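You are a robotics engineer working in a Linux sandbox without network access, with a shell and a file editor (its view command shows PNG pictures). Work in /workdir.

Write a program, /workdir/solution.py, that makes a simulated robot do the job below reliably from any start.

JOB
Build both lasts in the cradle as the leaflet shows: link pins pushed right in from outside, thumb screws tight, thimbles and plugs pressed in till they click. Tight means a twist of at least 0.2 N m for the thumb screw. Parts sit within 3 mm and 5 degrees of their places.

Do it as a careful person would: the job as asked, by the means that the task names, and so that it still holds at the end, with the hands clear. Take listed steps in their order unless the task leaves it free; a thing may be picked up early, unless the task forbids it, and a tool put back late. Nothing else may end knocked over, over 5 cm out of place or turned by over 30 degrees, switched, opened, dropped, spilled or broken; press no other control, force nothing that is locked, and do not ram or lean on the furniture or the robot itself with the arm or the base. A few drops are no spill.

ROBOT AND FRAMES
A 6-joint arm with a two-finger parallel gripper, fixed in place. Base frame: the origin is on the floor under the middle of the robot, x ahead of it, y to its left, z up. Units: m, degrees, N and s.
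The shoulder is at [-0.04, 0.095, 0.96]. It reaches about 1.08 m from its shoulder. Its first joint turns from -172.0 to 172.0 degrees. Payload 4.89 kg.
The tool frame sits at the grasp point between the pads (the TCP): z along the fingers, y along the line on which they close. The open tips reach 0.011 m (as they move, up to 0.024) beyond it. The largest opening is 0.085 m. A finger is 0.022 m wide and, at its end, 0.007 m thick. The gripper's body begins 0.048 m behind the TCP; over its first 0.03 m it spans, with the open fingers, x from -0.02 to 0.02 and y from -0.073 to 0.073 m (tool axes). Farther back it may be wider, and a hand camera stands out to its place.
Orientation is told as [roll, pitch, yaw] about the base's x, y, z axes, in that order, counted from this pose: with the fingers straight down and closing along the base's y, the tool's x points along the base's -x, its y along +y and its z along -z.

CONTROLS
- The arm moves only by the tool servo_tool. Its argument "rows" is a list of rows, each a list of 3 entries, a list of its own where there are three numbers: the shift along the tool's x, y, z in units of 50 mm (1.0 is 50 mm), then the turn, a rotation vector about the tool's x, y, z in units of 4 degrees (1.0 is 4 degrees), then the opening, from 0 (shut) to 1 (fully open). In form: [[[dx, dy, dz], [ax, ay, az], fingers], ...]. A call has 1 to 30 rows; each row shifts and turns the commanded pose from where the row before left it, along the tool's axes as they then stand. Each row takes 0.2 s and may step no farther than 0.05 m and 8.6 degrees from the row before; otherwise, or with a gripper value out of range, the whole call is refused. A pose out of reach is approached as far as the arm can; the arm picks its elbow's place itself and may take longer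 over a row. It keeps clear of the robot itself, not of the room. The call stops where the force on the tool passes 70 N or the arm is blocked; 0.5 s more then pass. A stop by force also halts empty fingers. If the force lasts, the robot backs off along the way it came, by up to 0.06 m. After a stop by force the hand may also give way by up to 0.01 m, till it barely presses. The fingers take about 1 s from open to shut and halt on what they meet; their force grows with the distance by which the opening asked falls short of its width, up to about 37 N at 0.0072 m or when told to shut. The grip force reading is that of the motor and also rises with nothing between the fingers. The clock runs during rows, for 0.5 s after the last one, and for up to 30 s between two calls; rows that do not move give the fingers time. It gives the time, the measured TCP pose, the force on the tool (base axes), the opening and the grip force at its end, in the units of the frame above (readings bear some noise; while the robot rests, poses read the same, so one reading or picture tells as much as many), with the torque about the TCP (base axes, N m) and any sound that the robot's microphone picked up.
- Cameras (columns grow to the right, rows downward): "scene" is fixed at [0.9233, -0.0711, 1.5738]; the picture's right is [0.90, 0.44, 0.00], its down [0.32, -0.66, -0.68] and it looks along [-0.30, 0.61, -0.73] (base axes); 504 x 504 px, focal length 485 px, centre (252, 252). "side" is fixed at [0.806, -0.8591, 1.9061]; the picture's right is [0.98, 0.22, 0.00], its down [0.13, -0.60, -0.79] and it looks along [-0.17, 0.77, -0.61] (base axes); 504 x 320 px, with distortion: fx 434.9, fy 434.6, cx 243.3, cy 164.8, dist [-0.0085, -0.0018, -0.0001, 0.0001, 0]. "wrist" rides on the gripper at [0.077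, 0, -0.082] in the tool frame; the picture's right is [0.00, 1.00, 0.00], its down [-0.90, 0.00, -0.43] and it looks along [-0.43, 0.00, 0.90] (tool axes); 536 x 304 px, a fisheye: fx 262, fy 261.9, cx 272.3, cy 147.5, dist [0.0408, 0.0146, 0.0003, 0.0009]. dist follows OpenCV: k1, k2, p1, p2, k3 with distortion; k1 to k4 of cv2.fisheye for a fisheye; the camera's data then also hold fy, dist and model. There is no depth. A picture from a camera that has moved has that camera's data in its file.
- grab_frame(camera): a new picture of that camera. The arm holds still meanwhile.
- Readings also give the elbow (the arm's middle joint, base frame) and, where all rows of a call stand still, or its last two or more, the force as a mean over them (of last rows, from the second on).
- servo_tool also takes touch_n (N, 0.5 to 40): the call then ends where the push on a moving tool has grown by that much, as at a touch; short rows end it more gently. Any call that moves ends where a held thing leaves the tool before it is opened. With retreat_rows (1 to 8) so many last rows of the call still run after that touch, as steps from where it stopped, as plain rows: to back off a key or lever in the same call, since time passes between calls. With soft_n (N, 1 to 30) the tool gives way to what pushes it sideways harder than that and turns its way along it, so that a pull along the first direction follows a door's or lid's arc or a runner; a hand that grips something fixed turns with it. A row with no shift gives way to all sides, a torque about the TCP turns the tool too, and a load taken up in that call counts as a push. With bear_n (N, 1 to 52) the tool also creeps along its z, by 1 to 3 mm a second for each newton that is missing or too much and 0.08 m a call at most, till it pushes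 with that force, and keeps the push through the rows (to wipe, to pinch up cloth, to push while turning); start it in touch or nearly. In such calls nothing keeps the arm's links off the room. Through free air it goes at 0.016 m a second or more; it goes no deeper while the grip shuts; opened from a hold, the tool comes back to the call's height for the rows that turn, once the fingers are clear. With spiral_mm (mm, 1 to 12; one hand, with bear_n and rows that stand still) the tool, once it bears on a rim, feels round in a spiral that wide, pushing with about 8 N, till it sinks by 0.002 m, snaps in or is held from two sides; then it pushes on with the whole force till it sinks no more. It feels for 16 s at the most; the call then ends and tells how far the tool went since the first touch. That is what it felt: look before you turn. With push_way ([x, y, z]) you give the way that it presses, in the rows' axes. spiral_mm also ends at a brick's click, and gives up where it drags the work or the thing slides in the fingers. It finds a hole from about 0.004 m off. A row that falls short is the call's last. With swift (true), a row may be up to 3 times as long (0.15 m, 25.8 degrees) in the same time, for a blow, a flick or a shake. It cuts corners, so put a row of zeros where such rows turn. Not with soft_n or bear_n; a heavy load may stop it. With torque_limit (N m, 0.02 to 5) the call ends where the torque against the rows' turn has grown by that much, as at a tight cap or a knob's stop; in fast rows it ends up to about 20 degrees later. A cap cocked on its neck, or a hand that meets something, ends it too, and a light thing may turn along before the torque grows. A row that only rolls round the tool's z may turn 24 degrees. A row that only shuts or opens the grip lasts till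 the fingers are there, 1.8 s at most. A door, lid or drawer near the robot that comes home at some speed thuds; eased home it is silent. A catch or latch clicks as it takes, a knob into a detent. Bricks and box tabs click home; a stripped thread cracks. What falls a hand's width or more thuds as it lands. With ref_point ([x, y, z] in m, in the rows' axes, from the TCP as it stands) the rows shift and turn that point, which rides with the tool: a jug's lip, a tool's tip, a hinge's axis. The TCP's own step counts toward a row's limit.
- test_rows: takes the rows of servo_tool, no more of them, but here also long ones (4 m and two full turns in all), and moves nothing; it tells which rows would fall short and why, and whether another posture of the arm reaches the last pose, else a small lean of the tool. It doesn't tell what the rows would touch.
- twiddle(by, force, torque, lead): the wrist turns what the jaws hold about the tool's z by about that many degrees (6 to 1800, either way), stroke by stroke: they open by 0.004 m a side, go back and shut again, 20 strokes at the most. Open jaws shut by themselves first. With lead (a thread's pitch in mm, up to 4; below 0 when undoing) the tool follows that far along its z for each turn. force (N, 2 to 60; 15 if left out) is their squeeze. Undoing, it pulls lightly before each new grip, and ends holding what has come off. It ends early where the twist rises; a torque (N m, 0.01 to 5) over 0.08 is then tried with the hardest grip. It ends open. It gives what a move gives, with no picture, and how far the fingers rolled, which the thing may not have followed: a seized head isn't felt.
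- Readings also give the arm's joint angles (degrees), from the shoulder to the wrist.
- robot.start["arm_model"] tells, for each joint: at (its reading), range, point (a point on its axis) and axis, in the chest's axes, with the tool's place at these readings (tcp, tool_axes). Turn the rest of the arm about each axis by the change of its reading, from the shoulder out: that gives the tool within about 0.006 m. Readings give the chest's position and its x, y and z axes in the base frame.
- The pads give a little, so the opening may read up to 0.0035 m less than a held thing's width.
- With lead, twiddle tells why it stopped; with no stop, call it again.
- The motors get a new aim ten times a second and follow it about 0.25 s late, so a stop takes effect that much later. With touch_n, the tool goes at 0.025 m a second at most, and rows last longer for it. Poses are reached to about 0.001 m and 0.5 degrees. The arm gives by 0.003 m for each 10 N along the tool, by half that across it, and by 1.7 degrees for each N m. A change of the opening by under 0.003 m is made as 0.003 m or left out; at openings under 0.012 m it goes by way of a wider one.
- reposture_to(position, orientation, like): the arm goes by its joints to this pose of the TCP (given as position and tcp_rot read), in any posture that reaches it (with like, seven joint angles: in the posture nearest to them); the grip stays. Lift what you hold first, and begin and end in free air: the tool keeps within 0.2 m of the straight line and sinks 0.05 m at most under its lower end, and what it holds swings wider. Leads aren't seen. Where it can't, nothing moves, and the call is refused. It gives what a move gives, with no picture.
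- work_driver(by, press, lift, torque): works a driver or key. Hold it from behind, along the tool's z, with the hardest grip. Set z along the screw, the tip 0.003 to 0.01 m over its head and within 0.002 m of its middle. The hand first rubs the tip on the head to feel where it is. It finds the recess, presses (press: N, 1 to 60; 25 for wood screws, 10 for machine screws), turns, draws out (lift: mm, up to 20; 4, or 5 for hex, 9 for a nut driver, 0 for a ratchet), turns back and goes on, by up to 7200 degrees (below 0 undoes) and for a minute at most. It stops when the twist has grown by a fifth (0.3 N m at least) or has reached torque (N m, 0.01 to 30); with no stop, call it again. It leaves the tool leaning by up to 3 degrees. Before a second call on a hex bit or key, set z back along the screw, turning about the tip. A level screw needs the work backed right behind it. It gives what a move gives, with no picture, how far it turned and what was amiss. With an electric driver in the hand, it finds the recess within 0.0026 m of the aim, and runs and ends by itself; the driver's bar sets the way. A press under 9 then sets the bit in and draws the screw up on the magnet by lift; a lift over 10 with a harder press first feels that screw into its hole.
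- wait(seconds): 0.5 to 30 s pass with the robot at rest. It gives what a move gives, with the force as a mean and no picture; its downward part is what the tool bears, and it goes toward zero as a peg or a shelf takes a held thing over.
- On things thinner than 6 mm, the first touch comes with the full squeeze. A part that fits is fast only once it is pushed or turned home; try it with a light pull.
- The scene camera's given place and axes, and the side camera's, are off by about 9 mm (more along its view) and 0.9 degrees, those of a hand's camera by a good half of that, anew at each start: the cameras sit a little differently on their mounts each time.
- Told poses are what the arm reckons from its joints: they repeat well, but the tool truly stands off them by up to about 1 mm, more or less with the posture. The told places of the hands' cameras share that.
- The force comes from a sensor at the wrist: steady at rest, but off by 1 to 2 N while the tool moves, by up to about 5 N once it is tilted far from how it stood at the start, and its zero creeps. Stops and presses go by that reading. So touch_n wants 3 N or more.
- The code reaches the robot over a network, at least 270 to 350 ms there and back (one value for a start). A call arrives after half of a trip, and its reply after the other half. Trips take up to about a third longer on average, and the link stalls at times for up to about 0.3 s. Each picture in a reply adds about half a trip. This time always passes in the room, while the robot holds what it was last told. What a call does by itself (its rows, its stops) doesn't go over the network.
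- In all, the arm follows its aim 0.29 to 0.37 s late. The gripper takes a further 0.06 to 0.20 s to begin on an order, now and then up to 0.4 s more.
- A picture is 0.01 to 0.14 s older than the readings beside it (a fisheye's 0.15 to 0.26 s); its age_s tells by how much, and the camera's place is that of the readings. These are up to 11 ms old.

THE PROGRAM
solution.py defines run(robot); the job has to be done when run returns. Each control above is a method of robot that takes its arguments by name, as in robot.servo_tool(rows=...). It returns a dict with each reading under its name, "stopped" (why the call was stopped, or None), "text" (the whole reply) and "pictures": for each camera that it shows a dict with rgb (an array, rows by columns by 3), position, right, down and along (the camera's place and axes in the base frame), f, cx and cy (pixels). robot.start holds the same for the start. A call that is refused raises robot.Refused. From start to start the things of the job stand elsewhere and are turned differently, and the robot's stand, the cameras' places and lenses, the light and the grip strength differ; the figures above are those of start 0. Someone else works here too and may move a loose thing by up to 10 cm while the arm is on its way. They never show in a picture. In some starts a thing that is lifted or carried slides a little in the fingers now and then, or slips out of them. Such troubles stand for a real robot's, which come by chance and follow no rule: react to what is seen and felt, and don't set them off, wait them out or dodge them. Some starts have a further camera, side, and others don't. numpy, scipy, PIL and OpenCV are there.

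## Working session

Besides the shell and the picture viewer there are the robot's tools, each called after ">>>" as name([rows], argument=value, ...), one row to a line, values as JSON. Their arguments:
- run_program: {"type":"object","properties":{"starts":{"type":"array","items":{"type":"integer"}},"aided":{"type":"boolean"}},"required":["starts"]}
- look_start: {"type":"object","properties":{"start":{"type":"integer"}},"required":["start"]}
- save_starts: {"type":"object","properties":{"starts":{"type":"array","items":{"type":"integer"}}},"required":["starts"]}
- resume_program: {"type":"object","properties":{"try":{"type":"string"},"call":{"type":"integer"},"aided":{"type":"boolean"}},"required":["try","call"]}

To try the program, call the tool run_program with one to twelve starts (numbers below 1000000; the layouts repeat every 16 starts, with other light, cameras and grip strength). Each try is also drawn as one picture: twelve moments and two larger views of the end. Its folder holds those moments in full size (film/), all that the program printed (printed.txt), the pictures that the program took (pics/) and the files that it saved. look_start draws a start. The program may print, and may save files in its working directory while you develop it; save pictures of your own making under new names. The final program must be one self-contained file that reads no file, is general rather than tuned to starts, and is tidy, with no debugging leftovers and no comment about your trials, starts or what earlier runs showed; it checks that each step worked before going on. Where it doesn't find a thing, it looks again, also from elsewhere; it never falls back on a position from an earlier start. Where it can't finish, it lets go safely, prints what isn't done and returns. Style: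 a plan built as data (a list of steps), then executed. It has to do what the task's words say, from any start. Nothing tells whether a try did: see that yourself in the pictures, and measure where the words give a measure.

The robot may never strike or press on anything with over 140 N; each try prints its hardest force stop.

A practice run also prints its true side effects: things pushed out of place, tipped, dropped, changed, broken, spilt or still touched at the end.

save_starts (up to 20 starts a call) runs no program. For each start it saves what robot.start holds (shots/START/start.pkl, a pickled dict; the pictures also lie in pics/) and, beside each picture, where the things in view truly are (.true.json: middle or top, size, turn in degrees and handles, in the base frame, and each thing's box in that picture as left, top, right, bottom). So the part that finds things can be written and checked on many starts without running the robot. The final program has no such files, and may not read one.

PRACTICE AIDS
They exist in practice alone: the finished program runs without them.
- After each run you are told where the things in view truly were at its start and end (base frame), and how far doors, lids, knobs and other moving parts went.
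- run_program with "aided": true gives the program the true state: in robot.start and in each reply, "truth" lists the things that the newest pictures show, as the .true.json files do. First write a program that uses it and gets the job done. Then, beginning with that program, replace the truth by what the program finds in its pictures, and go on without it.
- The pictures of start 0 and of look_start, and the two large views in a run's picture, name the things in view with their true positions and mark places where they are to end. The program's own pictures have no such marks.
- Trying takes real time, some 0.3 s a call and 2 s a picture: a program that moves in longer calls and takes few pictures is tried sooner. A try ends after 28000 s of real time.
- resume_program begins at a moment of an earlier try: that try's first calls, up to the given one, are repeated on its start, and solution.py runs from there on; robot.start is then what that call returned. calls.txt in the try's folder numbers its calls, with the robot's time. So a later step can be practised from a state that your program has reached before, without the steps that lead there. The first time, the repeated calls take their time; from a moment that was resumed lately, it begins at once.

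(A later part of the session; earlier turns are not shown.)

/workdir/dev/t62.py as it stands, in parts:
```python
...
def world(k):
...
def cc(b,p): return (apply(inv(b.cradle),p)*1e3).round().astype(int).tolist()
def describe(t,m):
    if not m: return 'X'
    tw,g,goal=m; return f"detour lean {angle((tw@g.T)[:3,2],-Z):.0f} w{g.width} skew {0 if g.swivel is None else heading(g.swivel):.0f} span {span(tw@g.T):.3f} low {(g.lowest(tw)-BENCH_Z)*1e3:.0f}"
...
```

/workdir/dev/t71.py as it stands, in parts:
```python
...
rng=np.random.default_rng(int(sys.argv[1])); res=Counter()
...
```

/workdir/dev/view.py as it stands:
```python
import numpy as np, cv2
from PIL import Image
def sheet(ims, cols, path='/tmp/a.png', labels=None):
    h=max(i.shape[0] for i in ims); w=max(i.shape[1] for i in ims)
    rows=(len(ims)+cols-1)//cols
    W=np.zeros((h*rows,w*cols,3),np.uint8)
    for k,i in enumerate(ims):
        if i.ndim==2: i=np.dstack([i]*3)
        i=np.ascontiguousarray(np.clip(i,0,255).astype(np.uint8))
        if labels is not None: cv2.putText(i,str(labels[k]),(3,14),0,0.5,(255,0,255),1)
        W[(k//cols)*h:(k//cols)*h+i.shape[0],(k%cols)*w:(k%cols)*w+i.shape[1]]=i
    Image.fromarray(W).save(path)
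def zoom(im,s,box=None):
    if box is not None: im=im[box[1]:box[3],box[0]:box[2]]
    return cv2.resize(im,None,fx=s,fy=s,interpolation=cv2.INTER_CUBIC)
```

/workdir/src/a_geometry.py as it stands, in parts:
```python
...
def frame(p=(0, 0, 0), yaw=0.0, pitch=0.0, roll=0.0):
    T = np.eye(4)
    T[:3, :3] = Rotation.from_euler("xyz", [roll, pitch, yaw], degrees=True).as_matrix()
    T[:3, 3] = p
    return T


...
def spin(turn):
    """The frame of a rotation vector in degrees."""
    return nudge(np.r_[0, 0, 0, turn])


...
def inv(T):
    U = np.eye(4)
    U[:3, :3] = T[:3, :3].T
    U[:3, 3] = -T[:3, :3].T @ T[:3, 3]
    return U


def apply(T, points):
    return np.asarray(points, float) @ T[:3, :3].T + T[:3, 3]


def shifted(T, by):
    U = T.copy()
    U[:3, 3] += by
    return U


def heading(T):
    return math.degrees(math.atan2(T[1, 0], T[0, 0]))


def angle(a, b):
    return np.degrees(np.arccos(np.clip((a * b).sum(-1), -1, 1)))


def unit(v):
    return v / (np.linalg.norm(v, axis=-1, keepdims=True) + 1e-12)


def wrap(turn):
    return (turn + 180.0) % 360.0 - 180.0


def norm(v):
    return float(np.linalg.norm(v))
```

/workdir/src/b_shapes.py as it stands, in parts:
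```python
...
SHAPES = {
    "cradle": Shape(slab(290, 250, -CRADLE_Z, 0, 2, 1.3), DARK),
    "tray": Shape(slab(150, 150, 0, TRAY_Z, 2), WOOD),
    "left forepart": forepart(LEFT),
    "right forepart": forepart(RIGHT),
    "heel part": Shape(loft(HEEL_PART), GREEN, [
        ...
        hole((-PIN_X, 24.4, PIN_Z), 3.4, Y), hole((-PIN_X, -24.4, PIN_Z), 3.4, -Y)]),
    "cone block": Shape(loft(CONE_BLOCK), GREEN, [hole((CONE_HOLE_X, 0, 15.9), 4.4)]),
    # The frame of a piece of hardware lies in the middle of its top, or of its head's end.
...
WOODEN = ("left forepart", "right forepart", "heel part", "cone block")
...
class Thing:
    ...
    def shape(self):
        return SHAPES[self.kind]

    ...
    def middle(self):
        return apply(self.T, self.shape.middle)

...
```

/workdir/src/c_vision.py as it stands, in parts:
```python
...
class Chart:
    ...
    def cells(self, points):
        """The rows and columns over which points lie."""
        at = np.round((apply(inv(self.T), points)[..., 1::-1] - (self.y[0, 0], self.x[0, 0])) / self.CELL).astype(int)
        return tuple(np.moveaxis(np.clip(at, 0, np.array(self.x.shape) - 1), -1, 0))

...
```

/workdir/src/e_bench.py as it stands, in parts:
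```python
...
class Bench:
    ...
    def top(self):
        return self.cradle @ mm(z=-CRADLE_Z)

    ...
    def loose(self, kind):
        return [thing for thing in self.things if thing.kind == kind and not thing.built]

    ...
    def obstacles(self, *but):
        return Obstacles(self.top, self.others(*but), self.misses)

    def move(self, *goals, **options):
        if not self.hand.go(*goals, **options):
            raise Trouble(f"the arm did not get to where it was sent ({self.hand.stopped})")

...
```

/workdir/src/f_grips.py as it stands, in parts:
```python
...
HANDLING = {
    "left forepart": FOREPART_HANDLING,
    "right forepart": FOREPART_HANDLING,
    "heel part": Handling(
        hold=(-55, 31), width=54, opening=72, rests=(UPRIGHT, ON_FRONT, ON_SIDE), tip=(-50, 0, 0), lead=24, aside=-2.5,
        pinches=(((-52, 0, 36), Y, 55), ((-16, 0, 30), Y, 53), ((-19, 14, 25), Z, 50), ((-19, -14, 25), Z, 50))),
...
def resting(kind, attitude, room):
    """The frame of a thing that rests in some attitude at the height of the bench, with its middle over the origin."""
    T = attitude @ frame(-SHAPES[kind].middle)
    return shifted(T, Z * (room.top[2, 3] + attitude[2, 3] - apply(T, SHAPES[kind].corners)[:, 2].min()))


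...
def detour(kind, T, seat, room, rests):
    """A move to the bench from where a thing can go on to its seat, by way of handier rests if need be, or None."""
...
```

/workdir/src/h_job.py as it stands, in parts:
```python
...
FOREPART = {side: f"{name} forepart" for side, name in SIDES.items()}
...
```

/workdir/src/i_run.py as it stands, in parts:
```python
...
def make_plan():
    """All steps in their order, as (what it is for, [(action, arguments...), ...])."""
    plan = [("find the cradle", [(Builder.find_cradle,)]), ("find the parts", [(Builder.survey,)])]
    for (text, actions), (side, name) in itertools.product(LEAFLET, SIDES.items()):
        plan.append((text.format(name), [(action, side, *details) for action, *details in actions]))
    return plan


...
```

```bash
cd /workdir; for s in 71 72 73 74 75 76; do echo "#### $s"; sed -n '/== STEP 12/,$p' runs/037_start$s/log.txt | grep -E "DROP|TROUBLE|TAKE|LYING|letgo|MAKE|STEP" | sed 's/  */ /g; s/the arm did not get to where it was sent//; s/cone block/cb/' | cut -c1-125 | awk '{k=$1 $2 $3; if ($1=="LYING" && prev=="LYING") next; prev=$1; print}' | head -$([ $s = 71 ] && echo 75 || echo 22); done
```

```text
#### 71
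== STEP 12 [266] set on the left cb
 TAKE cb at [77, 324, 14] w=41 cost=-100 lean=0 err [-0.1 0.4 0. ] 0.1 tilt 0
DROP cb [273] 20 23 at [-14, 58, 152]
TROUBLE [274] dropped for practice
 letgo cb [0. 0. 0. 0. 0. 0.] at [-14, 58, 152]
 LYING cb s=0.99 n=345 at [8, 59, 83] z-axis [0.07 0.09 0.99] err [-0.1 -0.1 0.9] 0.1 tilt 7
 TAKE cb at [8, 59, 83] w=41 cost=-100 lean=7 err [-0.1 -0.1 0.9] 0.1 tilt 7
 letgo cb [ 1.5 0.1 3.1 -0. -0.2 -0. ] at [20, 220, 14]
 TAKE cb at [21, 220, 14] w=41 cost=-100 lean=0 err [-0.1 0.4 0. ] -0.1 tilt 0
DROP cb [317] 11 17 at [5, 110, 110]
TROUBLE [318] dropped for practice
 letgo cb [0. 0. 0. 0. 0. 0.] at [4, 111, 110]
 TAKE cb at [-28, 277, 14] w=45 cost=118 lean=0 err [-3. 5.7 0. ] -35.9 tilt 0
TROUBLE [342]  (stopped in row 3: the held thing left the tool; the commanded pose is now the measured one)
 letgo cb [0. 0. 0. 0. 0. 0.] at [-29, 277, 65]
 TAKE cb at [-32, 279, 14] w=45 cost=112 lean=8 err [-2.4 6. 0. ] -36.2 tilt 0
TROUBLE [366]  (stopped in row 3: the held thing left the tool; the commanded pose is now the measured one)
 letgo cb [0. 0. 0. 0. 0. 0.] at [-33, 280, 63]
 TAKE cb at [-37, 278, 14] w=41 cost=-92 lean=8 err [-0.4 0.2 0. ] -0.6 tilt 0
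DROP cb [390] 16 20 at [-11, 71, 153]
TROUBLE [391] dropped for practice
 letgo cb [0. 0. 0. 0. 0. 0.] at [-11, 71, 153]
 LYING cb s=0.98 n=705 at [-28, 253, 11] z-axis [ 0.49 -0.77 -0.42] err [0.2 1.1 0.1] -0.2 tilt 115
 TAKE cb at [-28, 253, 11] w=45 cost=46 lean=52 err [0.2 1.1 0.1] -0.2 tilt 115
TROUBLE [425] the fingers met something on their way to the cb
 LYING cb s=0.98 n=706 at [-28, 253, 11] z-axis [ 0.49 -0.77 -0.41] err [0.2 0.9 0.2] -0.3 tilt 115
 TAKE cb at [-28, 253, 11] w=45 cost=40 lean=25 err [0.3 0.9 0.2] -0.3 tilt 115
 letgo cb [-1. 2. 0.1 -0.1 0.1 0.1] at [-20, 220, 16]
 LYING cb s=0.96 n=707 at [-22, 217, 11] z-axis [-0.27 -0.87 -0.42] err [-0.7 0.9 0. ] -0.4 tilt 114
 TAKE cb at [-22, 217, 11] w=45 cost=46 lean=52 err [-0.7 0.9 0. ] -0.4 tilt 114
 letgo cb [-0.2 -0.7 -1.1 -0.1 -0.1 -0.1] at [-20, 220, 45]
 LYING cb s=1.00 n=755 at [-18, 221, 45] z-axis [ 0.69 -0.72 0. ] err [0.3 0.7 0.5] 94.8 tilt 90
 TAKE cb at [-18, 221, 45] w=41 cost=16 lean=52 err [0.3 0.7 0.5] 94.8 tilt 90
 letgo cb [-0. -0.3 -0.6 -0.2 -0.1 -0.1] at [-20, 220, 14]
 TAKE cb at [-20, 219, 14] w=41 cost=-100 lean=0 err [-0.1 0.1 0. ] -0.2 tilt 0
 letgo cb [ 0.2 -0.3 0.1 0.1 -0. 0.2] at [-14, 59, 73]
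== STEP 13 [571] set on the right cb
 TAKE cb at [113, -328, 14] w=41 cost=-100 lean=0 err [-0.6 0.9 0. ] -0.4 tilt 0
DROP cb [578] 19 24 at [-2, -88, 140]
TROUBLE [579] dropped for practice
 letgo cb [0. 0. 0. 0. 0. 0.] at [-2, -88, 140]
 LYING cb s=0.92 n=665 at [23, -205, 6] z-axis [-0.48 -0.14 -0.86] err [-0.1 0.6 0.3] 0.6 tilt 151
 MAKE ROOM cb
 TAKE thumb screw at [-78, -244, 26] w=26 cost=0 lean=45 err [-0.3 0.2 0.3] 90.2 tilt 0
 letgo thumb screw [ 3.5 -0.6 -0.6 0.2 0. -0.1] at [60, -340, 9]
 LYING cb s=0.91 n=667 at [23, -205, 6] z-axis [-0.48 -0.14 -0.86] err [0. 0.6 0.2] 0.5 tilt 151
 MAKE ROOM cb
 LYING thumb screw s=0.86 n=331 at [59, -343, 1] z-axis [-0.24 0.95 0.2 ] err [-1. -0.6 -0.4] 52.1 tilt 78
 TAKE thumb screw at [59, -343, 1] w=26 cost=0 lean=4 err [-1. -0.4 -0.4] 90.1 tilt 78
 letgo thumb screw [ 4.1 -0.5 -0.1 0.1 -0.1 -0.1] at [60, -340, 9]
 LYING cb s=0.91 n=673 at [23, -205, 6] z-axis [-0.48 -0.14 -0.86] err [-0.2 0.6 0.4] 0.5 tilt 151
 MAKE ROOM cb
 LYING thumb screw s=0.81 n=310 at [58, -342, 1] z-axis [-0.28 0.94 0.2 ] err [-0.9 0. 0.4] 52.7 tilt 78
 TAKE thumb screw at [58, -342, 1] w=26 cost=0 lean=4 err [-0.9 0.2 0.4] 90.7 tilt 78
 letgo thumb screw [ 3.7 -0.1 0.2 -0.1 -0.2 0.1] at [60, -340, 9]
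 LYING cb s=0.91 n=673 at [23, -205, 6] z-axis [-0.48 -0.14 -0.86] err [-0. 0.6 0.3] 0.6 tilt 151
 MAKE ROOM cb
 LYING thumb screw s=0.84 n=322 at [52, -339, 1] z-axis [-0.38 0.9 0.2 ] err [-0.9 -0.3 0.3] 65.0 tilt 78
 TAKE thumb screw at [52, -339, 1] w=26 cost=0 lean=4 err [-0.9 -0.2 0.3] 103.0 tilt 78
 letgo thumb screw [ 3.8 -0.5 0.6 0.1 0. -0.1] at [60, -340, 9]
 LYING cb s=0.90 n=666 at [23, -205, 6] z-axis [-0.48 -0.14 -0.86] err [0. 0.7 0.3] 0.6 tilt 151
 MAKE ROOM cb
 LYING thumb screw s=0.90 n=345 at [61, -343, 1] z-axis [-0.21 0.95 0.23] err [-0.3 0.4 -0.1] 86.4 tilt 78
 TAKE thumb screw at [61, -343, 1] w=26 cost=0 lean=6 err [-0.3 0.4 -0.1] 99.4 tilt 78
 letgo thumb screw [ 3.5 -0.7 -0.3 -0.1 -0.1 0. ] at [60, -340, 9]
 LYING cb s=0.92 n=678 at [23, -205, 6] z-axis [-0.48 -0.14 -0.86] err [-0.1 0.7 0.3] 0.6 tilt 151
 MAKE ROOM cb
 LYING thumb screw s=0.84 n=315 at [61, -344, 1] z-axis [-0.22 0.96 0.2 ] err [-1. 0.1 -0.1] 56.7 tilt 78
 TAKE thumb screw at [61, -344, 1] w=26 cost=0 lean=4 err [-1. 0.3 -0.1] 94.8 tilt 78
 letgo thumb screw [ 4.3 -0.6 1. 0.4 0.1 0.1] at [60, -340, 9]
TROUBLE [784] the cb does not come to lie so that it can be built in
 LYING cb s=0.91 n=666 at [23, -205, 6] z-axis [-0.48 -0.14 -0.86] err [-0.1 0.5 0.3] 0.6 tilt 151
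 MAKE ROOM cb
 LYING thumb screw s=0.86 n=329 at [59, -342, 1] z-axis [-0.24 0.95 0.2 ] err [-1. -0.1 -0.1] 57.0 tilt 78
 TAKE thumb screw at [59, -342, 1] w=26 cost=0 lean=4 err [-1. 0.1 -0.1] 95.0 tilt 78
#### 72
== STEP 12 [215] set on the left cb
 TAKE cb at [91, 338, 14] w=41 cost=-100 lean=0 err [-0.1 -0.3 -0.3] 0.1 tilt 0
TROUBLE [221] the fingers did not close on the cb
 TAKE cb at [115, 404, 14] w=41 cost=6 lean=23 err [-0.2 -0.2 -0.3] -0.5 tilt 0
 letgo cb [ 0.4 -0.2 -0.3 -0.1 -0.1 -0.3] at [100, 400, 14]
 TAKE cb at [100, 399, 14] w=41 cost=-92 lean=8 err [-0.2 0.1 -0.3] -0.0 tilt 0
DROP cb [253] 22 28 at [18, 117, 113]
TROUBLE [254] dropped for practice
 letgo cb [0. 0. 0. 0. 0. 0.] at [17, 117, 113]
 LYING cb s=0.92 n=610 at [-57, 195, 6] z-axis [-0.49 -0.11 -0.86] err [0. 0.2 0.6] 1.1 tilt 151
 MAKE ROOM cb
TROUBLE [283] the cb can't be gripped where it lies
 LYING cb s=0.95 n=621 at [-57, 195, 6] z-axis [-0.49 -0.11 -0.86] err [0.2 0.3 0.5] 1.1 tilt 151
 MAKE ROOM cb
TROUBLE [362] the cb can't be gripped where it lies
 LYING cb s=0.96 n=625 at [-57, 196, 6] z-axis [-0.49 -0.11 -0.86] err [-0.1 0.2 0.6] 1.0 tilt 151
 MAKE ROOM cb
TROUBLE [441] the cb can't be gripped where it lies
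 LYING cb s=0.95 n=624 at [-57, 195, 6] z-axis [-0.49 -0.1 -0.86] err [0. 0.2 0.6] 0.9 tilt 151
 MAKE ROOM cb
TROUBLE [520] the cb can't be gripped where it lies
 LYING cb s=0.95 n=625 at [-57, 195, 6] z-axis [-0.49 -0.1 -0.86] err [0. 0.3 0.6] 0.9 tilt 151
#### 73
== STEP 12 [266] set on the left cb
 TAKE cb at [89, 344, 14] w=41 cost=-100 lean=0 err [-0.2 0.1 -1.1] -0.3 tilt 0
DROP cb [273] 21 25 at [-6, 74, 153]
TROUBLE [274] dropped for practice
 letgo cb [0. 0. 0. 0. 0. 0.] at [-6, 74, 153]
 LYING cb s=0.93 n=612 at [13, 192, 10] z-axis [ 0.14 0.92 -0.38] err [0.2 2. 0.6] -0.1 tilt 113
 TAKE cb at [13, 192, 10] w=45 cost=40 lean=39 err [0.2 2. 0.6] -0.1 tilt 113
 letgo cb [ 0.2 -1.3 -0.2 0.3 -0.2 0.1] at [60, 220, 45]
 LYING cb s=0.98 n=709 at [60, 219, 45] z-axis [-0.97 0.25 0. ] err [-0.8 0.4 0.5] 91.7 tilt 90
 TAKE cb at [60, 219, 45] w=41 cost=10 lean=45 err [-0.8 0.4 0.5] 91.7 tilt 90
 letgo cb [-0.1 -0. 0.3 0.1 -0.1 -0.1] at [60, 220, 14]
 TAKE cb at [60, 220, 14] w=41 cost=-100 lean=0 err [-0.4 0.1 -1.1] -0.2 tilt 0
DROP cb [339] 15 18 at [-8, 60, 147]
TROUBLE [340] dropped for practice
 letgo cb [0. 0. 0. 0. 0. 0.] at [-8, 60, 147]
 LYING cb s=0.87 n=260 at [-14, 59, 73] z-axis [-0. 0. 1.] err [ 0. 1.7 -1.1] 0.1 tilt 0
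 TAKE cb at [-14, 59, 73] w=41 cost=-100 lean=0 err [ 0. 1.7 -1.1] 0.1 tilt 0
 letgo cb [ 0.3 0.6 -0.1 0.1 0. -0. ] at [60, 220, 14]
 TAKE cb at [60, 221, 14] w=41 cost=-100 lean=0 err [-0.2 1.4 -1.1] -0.1 tilt 0
DROP cb [383] 15 18 at [-8, 61, 154]
TROUBLE [384] dropped for practice
 letgo cb [0. 0. 0. 0. 0. 0.] at [-8, 61, 154]
#### 74
== STEP 12 [219] set on the left cb
 TAKE cb at [79, 358, 14] w=41 cost=-100 lean=0 err [ 0.3 -0. -0.3] -0.4 tilt 0
DROP cb [226] 18 25 at [5, 115, 111]
TROUBLE [227] dropped for practice
 letgo cb [0. 0. 0. 0. 0. 0.] at [5, 115, 111]
 LYING cb NO s=0.92 n=107 at [-15, 59, 48] z-axis [-0.27 -0.03 0.96] err [ 40.7 -127.2 10.8] 33.9 tilt 151
 MAKE ROOM cb
TROUBLE [269] the cb can't be gripped where it lies
 LYING cb s=0.91 n=602 at [-53, 181, 6] z-axis [-0.49 -0.12 -0.86] err [ 0.4 -0.1 0.4] 0.3 tilt 151
 MAKE ROOM cb
TROUBLE [348] the cb can't be gripped where it lies
 LYING cb s=0.90 n=597 at [-53, 181, 6] z-axis [-0.49 -0.12 -0.86] err [0.5 0. 0.3] 0.3 tilt 151
 MAKE ROOM cb
TROUBLE [427] the cb can't be gripped where it lies
 LYING cb s=0.89 n=592 at [-53, 181, 6] z-axis [-0.49 -0.12 -0.86] err [ 0.3 -0. 0.4] 0.3 tilt 151
 MAKE ROOM cb
TROUBLE [506] the cb can't be gripped where it lies
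 LYING cb s=0.92 n=610 at [-53, 181, 6] z-axis [-0.49 -0.12 -0.86] err [0.5 0. 0.3] 0.3 tilt 151
 MAKE ROOM cb
TROUBLE [585] the cb can't be gripped where it lies
 LYING cb s=0.90 n=598 at [-53, 181, 6] z-axis [-0.49 -0.12 -0.86] err [ 0.4 -0. 0.4] 0.2 tilt 151
 MAKE ROOM cb
#### 75
== STEP 12 [233] set on the left cb
 TAKE cb at [185, 314, 14] w=41 cost=10 lean=30 err [ 0. 1.7 -0.7] -0.1 tilt 0
TROUBLE [239]  (stopped in row 11: the held thing left the tool; the commanded pose is now the measured one)
 letgo cb [0. 0. 0. 0. 0. 0.] at [161, 313, 204]
 TAKE cb at [148, 297, 14] w=41 cost=6 lean=23 err [-0.6 1.8 -0.7] -0.4 tilt 0
TROUBLE [262]  (stopped in row 6: the held thing left the tool; the commanded pose is now the measured one)
 letgo cb [0. 0. 0. 0. 0. 0.] at [139, 294, 125]
 TAKE cb at [148, 284, 14] w=41 cost=6 lean=30 err [ 0.9 0.7 -0.7] -0.7 tilt 0
TROUBLE [285]  (stopped in row 5: the held thing left the tool; the commanded pose is now the measured one)
 letgo cb [0. 0. 0. 0. 0. 0.] at [139, 282, 106]
 TAKE cb at [145, 284, 14] w=41 cost=6 lean=30 err [ 0. 1.2 -0.7] -0.5 tilt 0
 letgo cb [ 0.9 -0. -0. -0.1 0. -0.2] at [60, 280, 14]
 TAKE cb at [61, 281, 14] w=41 cost=-100 lean=0 err [-0.1 0.7 -0.7] 0.0 tilt 0
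DROP cb [318] 17 20 at [-13, 62, 154]
TROUBLE [319] dropped for practice
 letgo cb [0. 0. 0. 0. 0. 0.] at [-13, 61, 153]
 LYING cb s=0.91 n=256 at [-15, 59, 73] z-axis [0. 0. 1.] err [ 0.7 1.6 -0.7] 0.1 tilt 0
 TAKE cb at [-15, 59, 73] w=41 cost=-100 lean=0 err [ 0.7 1.6 -0.7] 0.1 tilt 0
 letgo cb [ 0.4 0.1 -0.1 -0. 0. 0.2] at [60, 220, 14]
 TAKE cb at [60, 220, 14] w=41 cost=-100 lean=0 err [-0.5 1.8 -0.7] -0.0 tilt 0
DROP cb [362] 11 17 at [14, 105, 109]
TROUBLE [363] dropped for practice
#### 76
== STEP 12 [219] set on the left cb
 TAKE cb at [94, 360, 14] w=41 cost=-100 lean=0 err [-0.5 0.5 -1.2] -0.8 tilt 0
DROP cb [227] 23 26 at [-11, 58, 146]
TROUBLE [228] dropped for practice
 letgo cb [0. 0. 0. 0. 0. 0.] at [-11, 58, 147]
 LYING cb NO s=0.56 n=166 at [-14, 57, 58] z-axis [ 0.21 -0.21 0.96] err [15.1 73.9 14.9] 13.2 tilt 121
 MAKE ROOM cb
TROUBLE [270] the cb can't be gripped where it lies
 LYING cb s=0.77 n=337 at [-28, -10, 23] z-axis [ 0.36 -0.77 -0.53] err [-0.7 1.4 0.7] -0.4 tilt 121
 MAKE ROOM cb
TROUBLE [349] the cb can't be gripped where it lies
 LYING cb s=0.76 n=333 at [-28, -10, 23] z-axis [ 0.36 -0.78 -0.52] err [-0.5 1.3 0.6] -0.4 tilt 121
 MAKE ROOM cb
TROUBLE [429] the cb can't be gripped where it lies
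 LYING cb s=0.77 n=335 at [-28, -10, 22] z-axis [ 0.36 -0.78 -0.52] err [-0.4 0.9 0.6] -0.3 tilt 121
 MAKE ROOM cb
TROUBLE [508] the cb can't be gripped where it lies
 LYING cb s=0.77 n=343 at [-28, -10, 22] z-axis [ 0.36 -0.77 -0.52] err [-0.6 0.9 0.8] -0.3 tilt 121
 MAKE ROOM cb
TROUBLE [587] the cb can't be gripped where it lies
 LYING cb s=0.78 n=342 at [-28, -10, 23] z-axis [ 0.36 -0.77 -0.52] err [-0.7 1.3 0.5] -0.5 tilt 121
 MAKE ROOM cb
```

```bash
cd /workdir/dev; cat t71.py; cat > t74.py <<'E'
exec(open('lib.py').read())
def com(sh):
    v=np.einsum('ij,ij->i',sh.base,sh.normals)/6; c=(3*sh.base+sh.side1+sh.side2)/4
    return (v[:,None]*c).sum(0)/v.sum(), v.sum()
def rests(kind,n=3000,seed=0):
    sh=SHAPES[kind]; c,_=com(sh); P=sh.corners-c; rng=np.random.default_rng(seed)
    D=unit(rng.normal(size=(n,3)))
    for step in [0.05]*60+[0.02]*60+[0.005]*100+[0.001]*100:
        p=P[(D@P.T).argmax(1)]; g=p-(p*D).sum(1)[:,None]*D; D=unit(D-step*unit(g))
    out=[]
    for d in D:
        for o in out:
            if angle(o[0],d)<9: o[1]+=1; break
        else: out.append([d,1])
    return sorted(([d,k/n,(P@d).max()] for d,k in out),key=lambda o:-o[1])
if __name__=='__main__':
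    for kind in WOODEN[1:]:
        print(kind,com(SHAPES[kind])[0]*1e3)
        for d,p,h in rests(kind):
            if p>0.004: print('  down',d.round(2),'share %.2f'%p,'h %.1f'%(h*1e3),'tilt %.0f'%angle(d,-Z))
E
python t74.py
```

```text
# planner on fallen hardware
exec(open('t62.py').read().split("if __name__")[0])
from scipy.spatial import cKDTree
rng=np.random.default_rng(int(sys.argv[1])); res=Counter()
ATT={'plug':dict(down=frame(roll=180),side=frame(pitch=90),up=frame()),'thimble':dict(down=frame(roll=180),side=frame(pitch=82.9),up=frame()),
     'thumb screw':dict(down=frame(roll=180),side=frame(pitch=78.3)),'link pin':dict(head=frame(pitch=-90),side=frame(pitch=PIN_SLOPE)),'link plate':dict(face=frame(roll=90),edge=frame(),end=frame(pitch=90))}
only=sys.argv[3:] 
opts=[(k,a) for k in ATT for a in ATT[k] if not only or f'{k[-4:]}/{a}' in only]
for trial in range(int(sys.argv[2])):
    kind0,att=opts[trial%len(opts)]
    k=rng.integers(16); b=world(k); steps=[(a[0][1],FOREPART[a[0][1]] if a[0][2]=='forepart' else a[0][2],(a[0][3:] or [None])[0]) for _,a in make_plan()[2:20]]
    i=rng.choice([j for j,s in enumerate(steps) if s[1]==kind0])
    for side,kind,host in steps[:i+1]:
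        seat=b.seat(kind,side,host); t=max(b.loose(kind),key=lambda t:side*t.middle@b.cradle[:3,1])
        if (side,kind,host)==steps[i]: break
        t.T=seat; t.built=True; t.side=side; t.tray=None
    t.tray=None; room=b.obstacles(t); home=t.middle
    for _ in range(500):
        f=rng.uniform(.1,.9); p=home*f+(1-f)*seat[:3,3]+rng.normal(0,.05,3); p[2]=0
        U=shifted(resting(kind,frame(yaw=rng.uniform(0,360))@ATT[kind][att],room),p); q=apply(U,t.shape.skin); l=apply(inv(b.cradle),q)
        hs=cv2.dilate(room.heights,np.ones((3,3)))[room.chart.cells(q)]
        if l[:,0].min()<-.233 or l[:,0].max()>.17: continue
        if hs.max()==0: on='bench'; break
        if abs(hs-.008).max()<.001 and (abs(l[:,0])<.14).all() and (abs(l[:,1])<.12).all(): on='cradle'; U=shifted(U,.008*Z); break
    else: continue
    t.T=U; t0=time.time()
    m='D' if well_placed(kind,U) and direct_move(kind,t.T,seat,room) else describe(t,detour(kind,t.T,seat,room,HANDLING[kind].rests))
    res[kind[-5:],att,m[0]]+=1
    if m=='X' or only: print(k,kind,att,on,cc(b,t.middle),round(wrap(heading(t.T)-45)),f'r={norm(t.middle-(-.04,.095,.96)):.3f}',m,f'{time.time()-t0:.0f}s',flush=True)
for r in sorted(res.items()): print(r)
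right forepart [66.01  1.54 22.15]
  down [ 0.  0. -1.] share 0.27 h 22.2 tilt 0
  down [ 0.29 -0.71  0.64] share 0.20 h 35.5 tilt 130
  down [0.2  0.75 0.63] share 0.20 h 35.4 tilt 129
  down [-0.1  -0.    0.99] share 0.07 h 34.6 tilt 174
  down [ 0.33 -0.    0.94] share 0.07 h 32.9 tilt 161
  down [ 0.34 -0.5   0.8 ] share 0.06 h 34.7 tilt 143
  down [0.28 0.51 0.81] share 0.05 h 34.8 tilt 144
  down [-1.  0. -0.] share 0.04 h 66.0 tilt 90
  down [-0.18  0.87 -0.45] share 0.02 h 42.4 tilt 63
  down [-0.13 -0.88 -0.46] share 0.01 h 43.7 tilt 63
  down [ 0.07 -0.92 -0.39] share 0.00 h 43.9 tilt 67
heel part [-48.79   0.    35.9 ]
  down [-0.04 -0.99  0.16] share 0.35 h 26.3 tilt 99
  down [-0.04  0.99  0.16] share 0.35 h 26.3 tilt 99
  down [-0.  0. -1.] share 0.12 h 35.9 tilt 0
  down [ 0.75 -0.    0.66] share 0.07 h 45.9 tilt 132
  down [ 1. -0.  0.] share 0.06 h 48.8 tilt 90
  down [-1. -0.  0.] share 0.03 h 44.7 tilt 90
  down [-0.  0.  1.] share 0.02 h 59.1 tilt 180
  down [-0.53  0.    0.85] share 0.01 h 65.6 tilt 148
cone block [42.29 -0.   17.04]
  down [-0.    0.04 -1.  ] share 0.26 h 18.1 tilt 2
  down [-0.   -0.96  0.28] share 0.23 h 20.7 tilt 107
  down [-0.03  0.97  0.23] share 0.22 h 20.6 tilt 103
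  down [0.38 0.   0.93] share 0.21 h 24.1 tilt 158
  down [-1. -0.  0.] share 0.06 h 42.3 tilt 90
```

```bash
cd /workdir/dev; cat t62.py | head -30; cat > t75.py <<'E'
# planner on fallen wooden parts
exec(open('t62.py').read().split("if __name__")[0])
def att(d):
    d=unit(np.array(d,float)); ax=np.cross(d,-Z)
    return frame(roll=180) if norm(ax)<1e-3 and d[2]>0 else spin(angle(d,-Z)*unit(ax))
ATT={'cone block':dict(side=(0,-.92,.39),side2=(0,.92,.39),back=(.49,0,.87),rear=(-1,0,0)),
     'heel part':dict(side=(-.04,-.99,.16),slope=(.75,0,.66),front=(1,0,0),back=(-1,0,0),top=(0,0,1)),
     'right forepart':dict(s130=(.29,-.71,.64),s130b=(.2,.75,.63),top=(-.1,0,.99),t161=(.33,0,.94),s143=(.34,-.5,.8),rear=(-1,0,0),s63=(-.18,.87,-.45))}
def scene(rng,kind0,a):
    k=rng.integers(16); b=world(k); steps=[(a[0][1],FOREPART[a[0][1]] if a[0][2]=='forepart' else a[0][2],(a[0][3:] or [None])[0]) for _,a in make_plan()[2:20]]
    i=rng.choice([j for j,s in enumerate(steps) if s[1]==kind0])
    for side,kind,host in steps[:i+1]:
        seat=b.seat(kind,side,host); t=max(b.loose(kind),key=lambda t:side*t.middle@b.cradle[:3,1])
        if (side,kind,host)==steps[i]: break
        t.T=seat; t.built=True; t.side=side; t.tray=None
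    t.tray=None; room=b.obstacles(t); home=t.middle
    for _ in range(2000):
        f=rng.uniform(.1,.9); p=home*f+(1-f)*seat[:3,3]+rng.normal(0,.05,3); p[2]=0
        U=shifted(resting(kind,frame(yaw=rng.uniform(0,360))@att(ATT[kind][a]),room),p); q=apply(U,t.shape.skin); l=apply(inv(b.cradle),q)
        hs=room.heights[room.chart.cells(q)]
        if l[:,0].min()<-.233 or l[:,0].max()>.17: continue
        if (q[:,2]-room.top[2,3]>hs-1e-4).all(): break
    t.T=U
    return k,b,t,seat,room
def next_move(kind,T,seat,room):
    return detour(kind,T,seat,room,HANDLING[kind].rests) if 'way_out' not in globals() else way_out(kind,T,seat,room)
if __name__=='__main__':
    rng=np.random.default_rng(int(sys.argv[1])); res=Counter(); only=sys.argv[3:]
    opts=[(k,a) for k in ATT for a in ATT[k] if not only or f'{k[:4]}/{a}' in only or k[:4] in only]
    for trial in range(int(sys.argv[2])):
        kind,a=opts[trial%len(opts)]; k,b,t,seat,room=scene(rng,kind,a); t0=time.time()
        m=describe(t,next_move(kind,t.T,seat,room))
        res[kind[:4],a,m[0]]+=1
        print(k,kind[:4],a,cc(b,t.middle),round(wrap(heading(t.T)-45)),m,f'{time.time()-t0:.0f}s',flush=True)
    for r in sorted(res.items()): print(r)
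E
export OMP_NUM_THREADS=1; (timeout 280 python t75.py 1 24 cone > /tmp/m1.txt 2>&1 &) ; timeout 280 python t75.py 2 24 heel righ > /tmp/m2.txt 2>&1; cat /tmp/m1.txt /tmp/m2.txt
```

```text
exec(open('lib.py').read())
import json,sys
R=frame(yaw=45); CR=pickle.load(open('cradles.pkl','rb'))
class H: pass
def world(k):
    c=np.array([*[(832,25),(732,75),(782,-75),(782,25),(782,75),(782,75),(682,125),(782,25),(782,-25),(732,-25),(782,-25),(832,25),(732,25),(782,-75),(732,125),(782,75)][k],748.])
    b=Builder(H()); b.cradle=R@frame(c*MM); b.things=[Thing("cradle", b.cradle)] + [Thing("peg", b.cradle @ mm(x, y)) for x, y in PEGS]
    tr=json.load(open(glob.glob(f'../shots/{k}/pics/*scene.true.json')[0]))['things']
    for t in tr:
        if t['name'] in WOODEN:
            T=frame((*t['centre'][:2],BENCH_Z),t['yaw'])@frame(-SHAPES[t['name']].middle*(1,1,0)); b.things.append(Thing(t['name'],T))
        if t['name']=='link plate':
            T=frame((*t['centre'][:2],BENCH_Z),t['yaw'])@frame(yaw=0)
            best=None
            for turn in (0,90,180,270):
                U=T@frame(yaw=turn)@mm(30.3,49); 
                d=min(norm((apply(U,(.045,.045,0))-q['centre'])[:2]) for q in tr if q['name']=='thumb screw')
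                if best is None or d<best[0]: best=(d,U)
            tray=Thing('tray',best[1]); b.things += [tray] + [Thing(kind, tray.T @ U, tray, U) for kind, U in IN_TRAY + TRAY_FITTINGS]
    return b
def cc(b,p): return (apply(inv(b.cradle),p)*1e3).round().astype(int).tolist()
def describe(t,m):
    if not m: return 'X'
    tw,g,goal=m; return f"detour lean {angle((tw@g.T)[:3,2],-Z):.0f} w{g.width} skew {0 if g.swivel is None else heading(g.swivel):.0f} span {span(tw@g.T):.3f} low {(g.lowest(tw)-BENCH_Z)*1e3:.0f}"
def plan(b,verbose=True):
    out=[]
    for text,actions in make_plan()[2:20]:
        _,side,kind,*host=actions[0]; kind=FOREPART[side] if kind=='forepart' else kind
        seat=b.seat(kind,side,host[0] if host else None)
        if not b.loose(kind): out.append((text,'absent')); continue
7 cone side [54, -349, 13] 107 detour lean 56 w45 skew 0 span 0.711 low 1 1s
4 cone side2 [33, -183, 13] 149 detour lean 56 w45 skew 0 span 0.539 low 1 0s
13 cone back [47, 299, 6] -80 X 0s
14 cone rear [109, 387, 45] -125 detour lean 45 w41 skew 0 span 0.713 low 25 1s
5 cone side [40, -354, 13] -23 detour lean 23 w45 skew 0 span 0.679 low 1 1s
7 cone side2 [47, -249, 13] 138 detour lean 43 w45 skew 0 span 0.569 low 2 1s
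10 cone back [78, -192, 6] 58 X 0s
13 cone rear [58, 313, 45] -95 detour lean 30 w41 skew 0 span 0.799 low 17 0s
13 cone side [-19, -190, 13] -146 detour lean 56 w45 skew 0 span 0.525 low 1 1s
6 cone side2 [-5, -171, 13] 167 detour lean 56 w45 skew 0 span 0.396 low 1 0s
14 cone back [-55, 200, 6] 13 X 0s
4 cone rear [-28, 171, 45] -7 detour lean 45 w41 skew 0 span 0.537 low 16 0s
5 cone side [73, -224, 13] 26 detour lean 23 w45 skew 0 span 0.758 low 1 1s
12 cone side2 [24, -237, 13] -166 detour lean 56 w45 skew 0 span 0.532 low 1 0s
9 cone back [-7, 190, 6] 60 X 0s
11 cone rear [-59, -263, 45] -17 detour lean 37 w45 skew 0 span 0.514 low 41 0s
1 cone side [53, 261, 13] 100 detour lean 32 w45 skew 0 span 0.800 low 4 0s
11 cone side2 [84, 275, 13] -102 detour lean 56 w45 skew 0 span 0.805 low 1 0s
9 cone back [101, 341, 6] -114 X 0s
2 cone rear [82, 232, 45] -39 detour lean 45 w41 skew 0 span 0.657 low 16 0s
3 cone side [-4, 256, 13] 30 detour lean 23 w45 skew 0 span 0.692 low 1 1s
7 cone side2 [57, -194, 13] -95 detour lean 32 w45 skew 0 span 0.800 low 4 0s
2 cone back [22, -258, 6] 162 detour lean 59 w45 skew 0 span 0.538 low 4 1s
14 cone rear [16, -170, 45] -33 detour lean 15 w41 skew 0 span 0.547 low 22 1s
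(('cone', 'back', 'X'), 5)
(('cone', 'back', 'd'), 1)
(('cone', 'rear', 'd'), 6)
(('cone', 'side', 'd'), 6)
(('cone', 'side2', 'd'), 6)
13 heel side [-125, 236, 17] 77 detour lean 33 w50 skew 0 span 0.499 low 20 1s
9 heel slope [-84, -219, 29] -55 detour lean 19 w55 skew 0 span 0.471 low 31 1s
9 heel front [-43, -162, 39] 169 detour lean 30 w55 skew 0 span 0.451 low 37 0s
7 heel back [-190, 77, 39] -106 detour lean 45 w55 skew 0 span 0.568 low 22 0s
6 heel top [-37, -222, 39] 79 detour lean 30 w55 skew 0 span 0.500 low 41 0s
1 righ s130 [30, -170, 21] -24 detour lean 62 w50 skew 0 span 0.753 low 11 0s
10 righ s130b [66, -182, 22] 63 detour lean 57 w50 skew 0 span 0.643 low 11 1s
6 righ top [28, -221, 21] -93 detour lean 39 w77 skew 0 span 0.597 low 25 2s
3 righ t161 [34, -232, 16] 174 X 0s
6 righ s143 [55, -165, 19] 149 X 0s
13 righ rear [36, -157, 66] -40 detour lean 30 w77 skew 0 span 0.602 low 86 0s
4 righ s63 [-11, -174, 39] 54 detour lean 42 w50 skew 0 span 0.780 low 22 0s
14 heel side [31, -176, 17] 117 detour lean 33 w50 skew 0 span 0.693 low 20 0s
4 heel slope [-192, -44, 29] 105 detour lean 19 w55 skew 0 span 0.460 low 31 0s
7 heel front [-179, -93, 39] -44 detour lean 30 w55 skew 0 span 0.552 low 37 0s
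10 heel back [43, 239, 39] 117 detour lean 45 w55 skew 0 span 0.767 low 22 0s
12 heel top [-47, -230, 39] 40 detour lean 30 w55 skew 0 span 0.484 low 41 0s
13 righ s130 [17, -165, 21] -14 detour lean 42 w50 skew 0 span 0.694 low 16 0s
8 righ s130b [47, -153, 22] 14 detour lean 40 w50 skew 0 span 0.613 low 17 0s
14 righ top [62, -186, 21] 108 detour lean 39 w77 skew 0 span 0.603 low 25 0s
9 righ t161 [76, -174, 16] -9 X 0s
7 righ s143 [71, -155, 19] -152 X 0s
12 righ rear [3, -160, 66] 100 detour lean 30 w77 skew 0 span 0.646 low 86 0s
9 righ s63 [43, -184, 39] 54 detour lean 42 w50 skew 0 span 0.790 low 22 2s
(('heel', 'back', 'd'), 2)
(('heel', 'front', 'd'), 2)
(('heel', 'side', 'd'), 2)
(('heel', 'slope', 'd'), 2)
(('heel', 'top', 'd'), 2)
(('righ', 'rear', 'd'), 2)
(('righ', 's130', 'd'), 2)
(('righ', 's130b', 'd'), 2)
(('righ', 's143', 'X'), 2)
(('righ', 's63', 'd'), 2)
(('righ', 't161', 'X'), 2)
(('righ', 'top', 'd'), 2)
```

```bash
cd /workdir; ls; wc -l src/*.py; cat build.sh
```

```text
__pycache__
build.sh
dev
lg.sh
pics
rl.sh
runs
shots
solution.py
src
src_v1
start0
   98 src/a_geometry.py
  261 src/b_shapes.py
  438 src/c_vision.py
  158 src/d_hand.py
  307 src/e_bench.py
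  199 src/f_grips.py
  222 src/g_handling.py
  170 src/h_job.py
   55 src/i_run.py
 1908 total
#!/bin/bash
# build.sh [dev files...]
cd /workdir
cat src/[a-z]_*.py > solution.py
for f in "$@"; do cat dev/$f >> solution.py; done
python -m py_compile solution.py && wc -l solution.py
```

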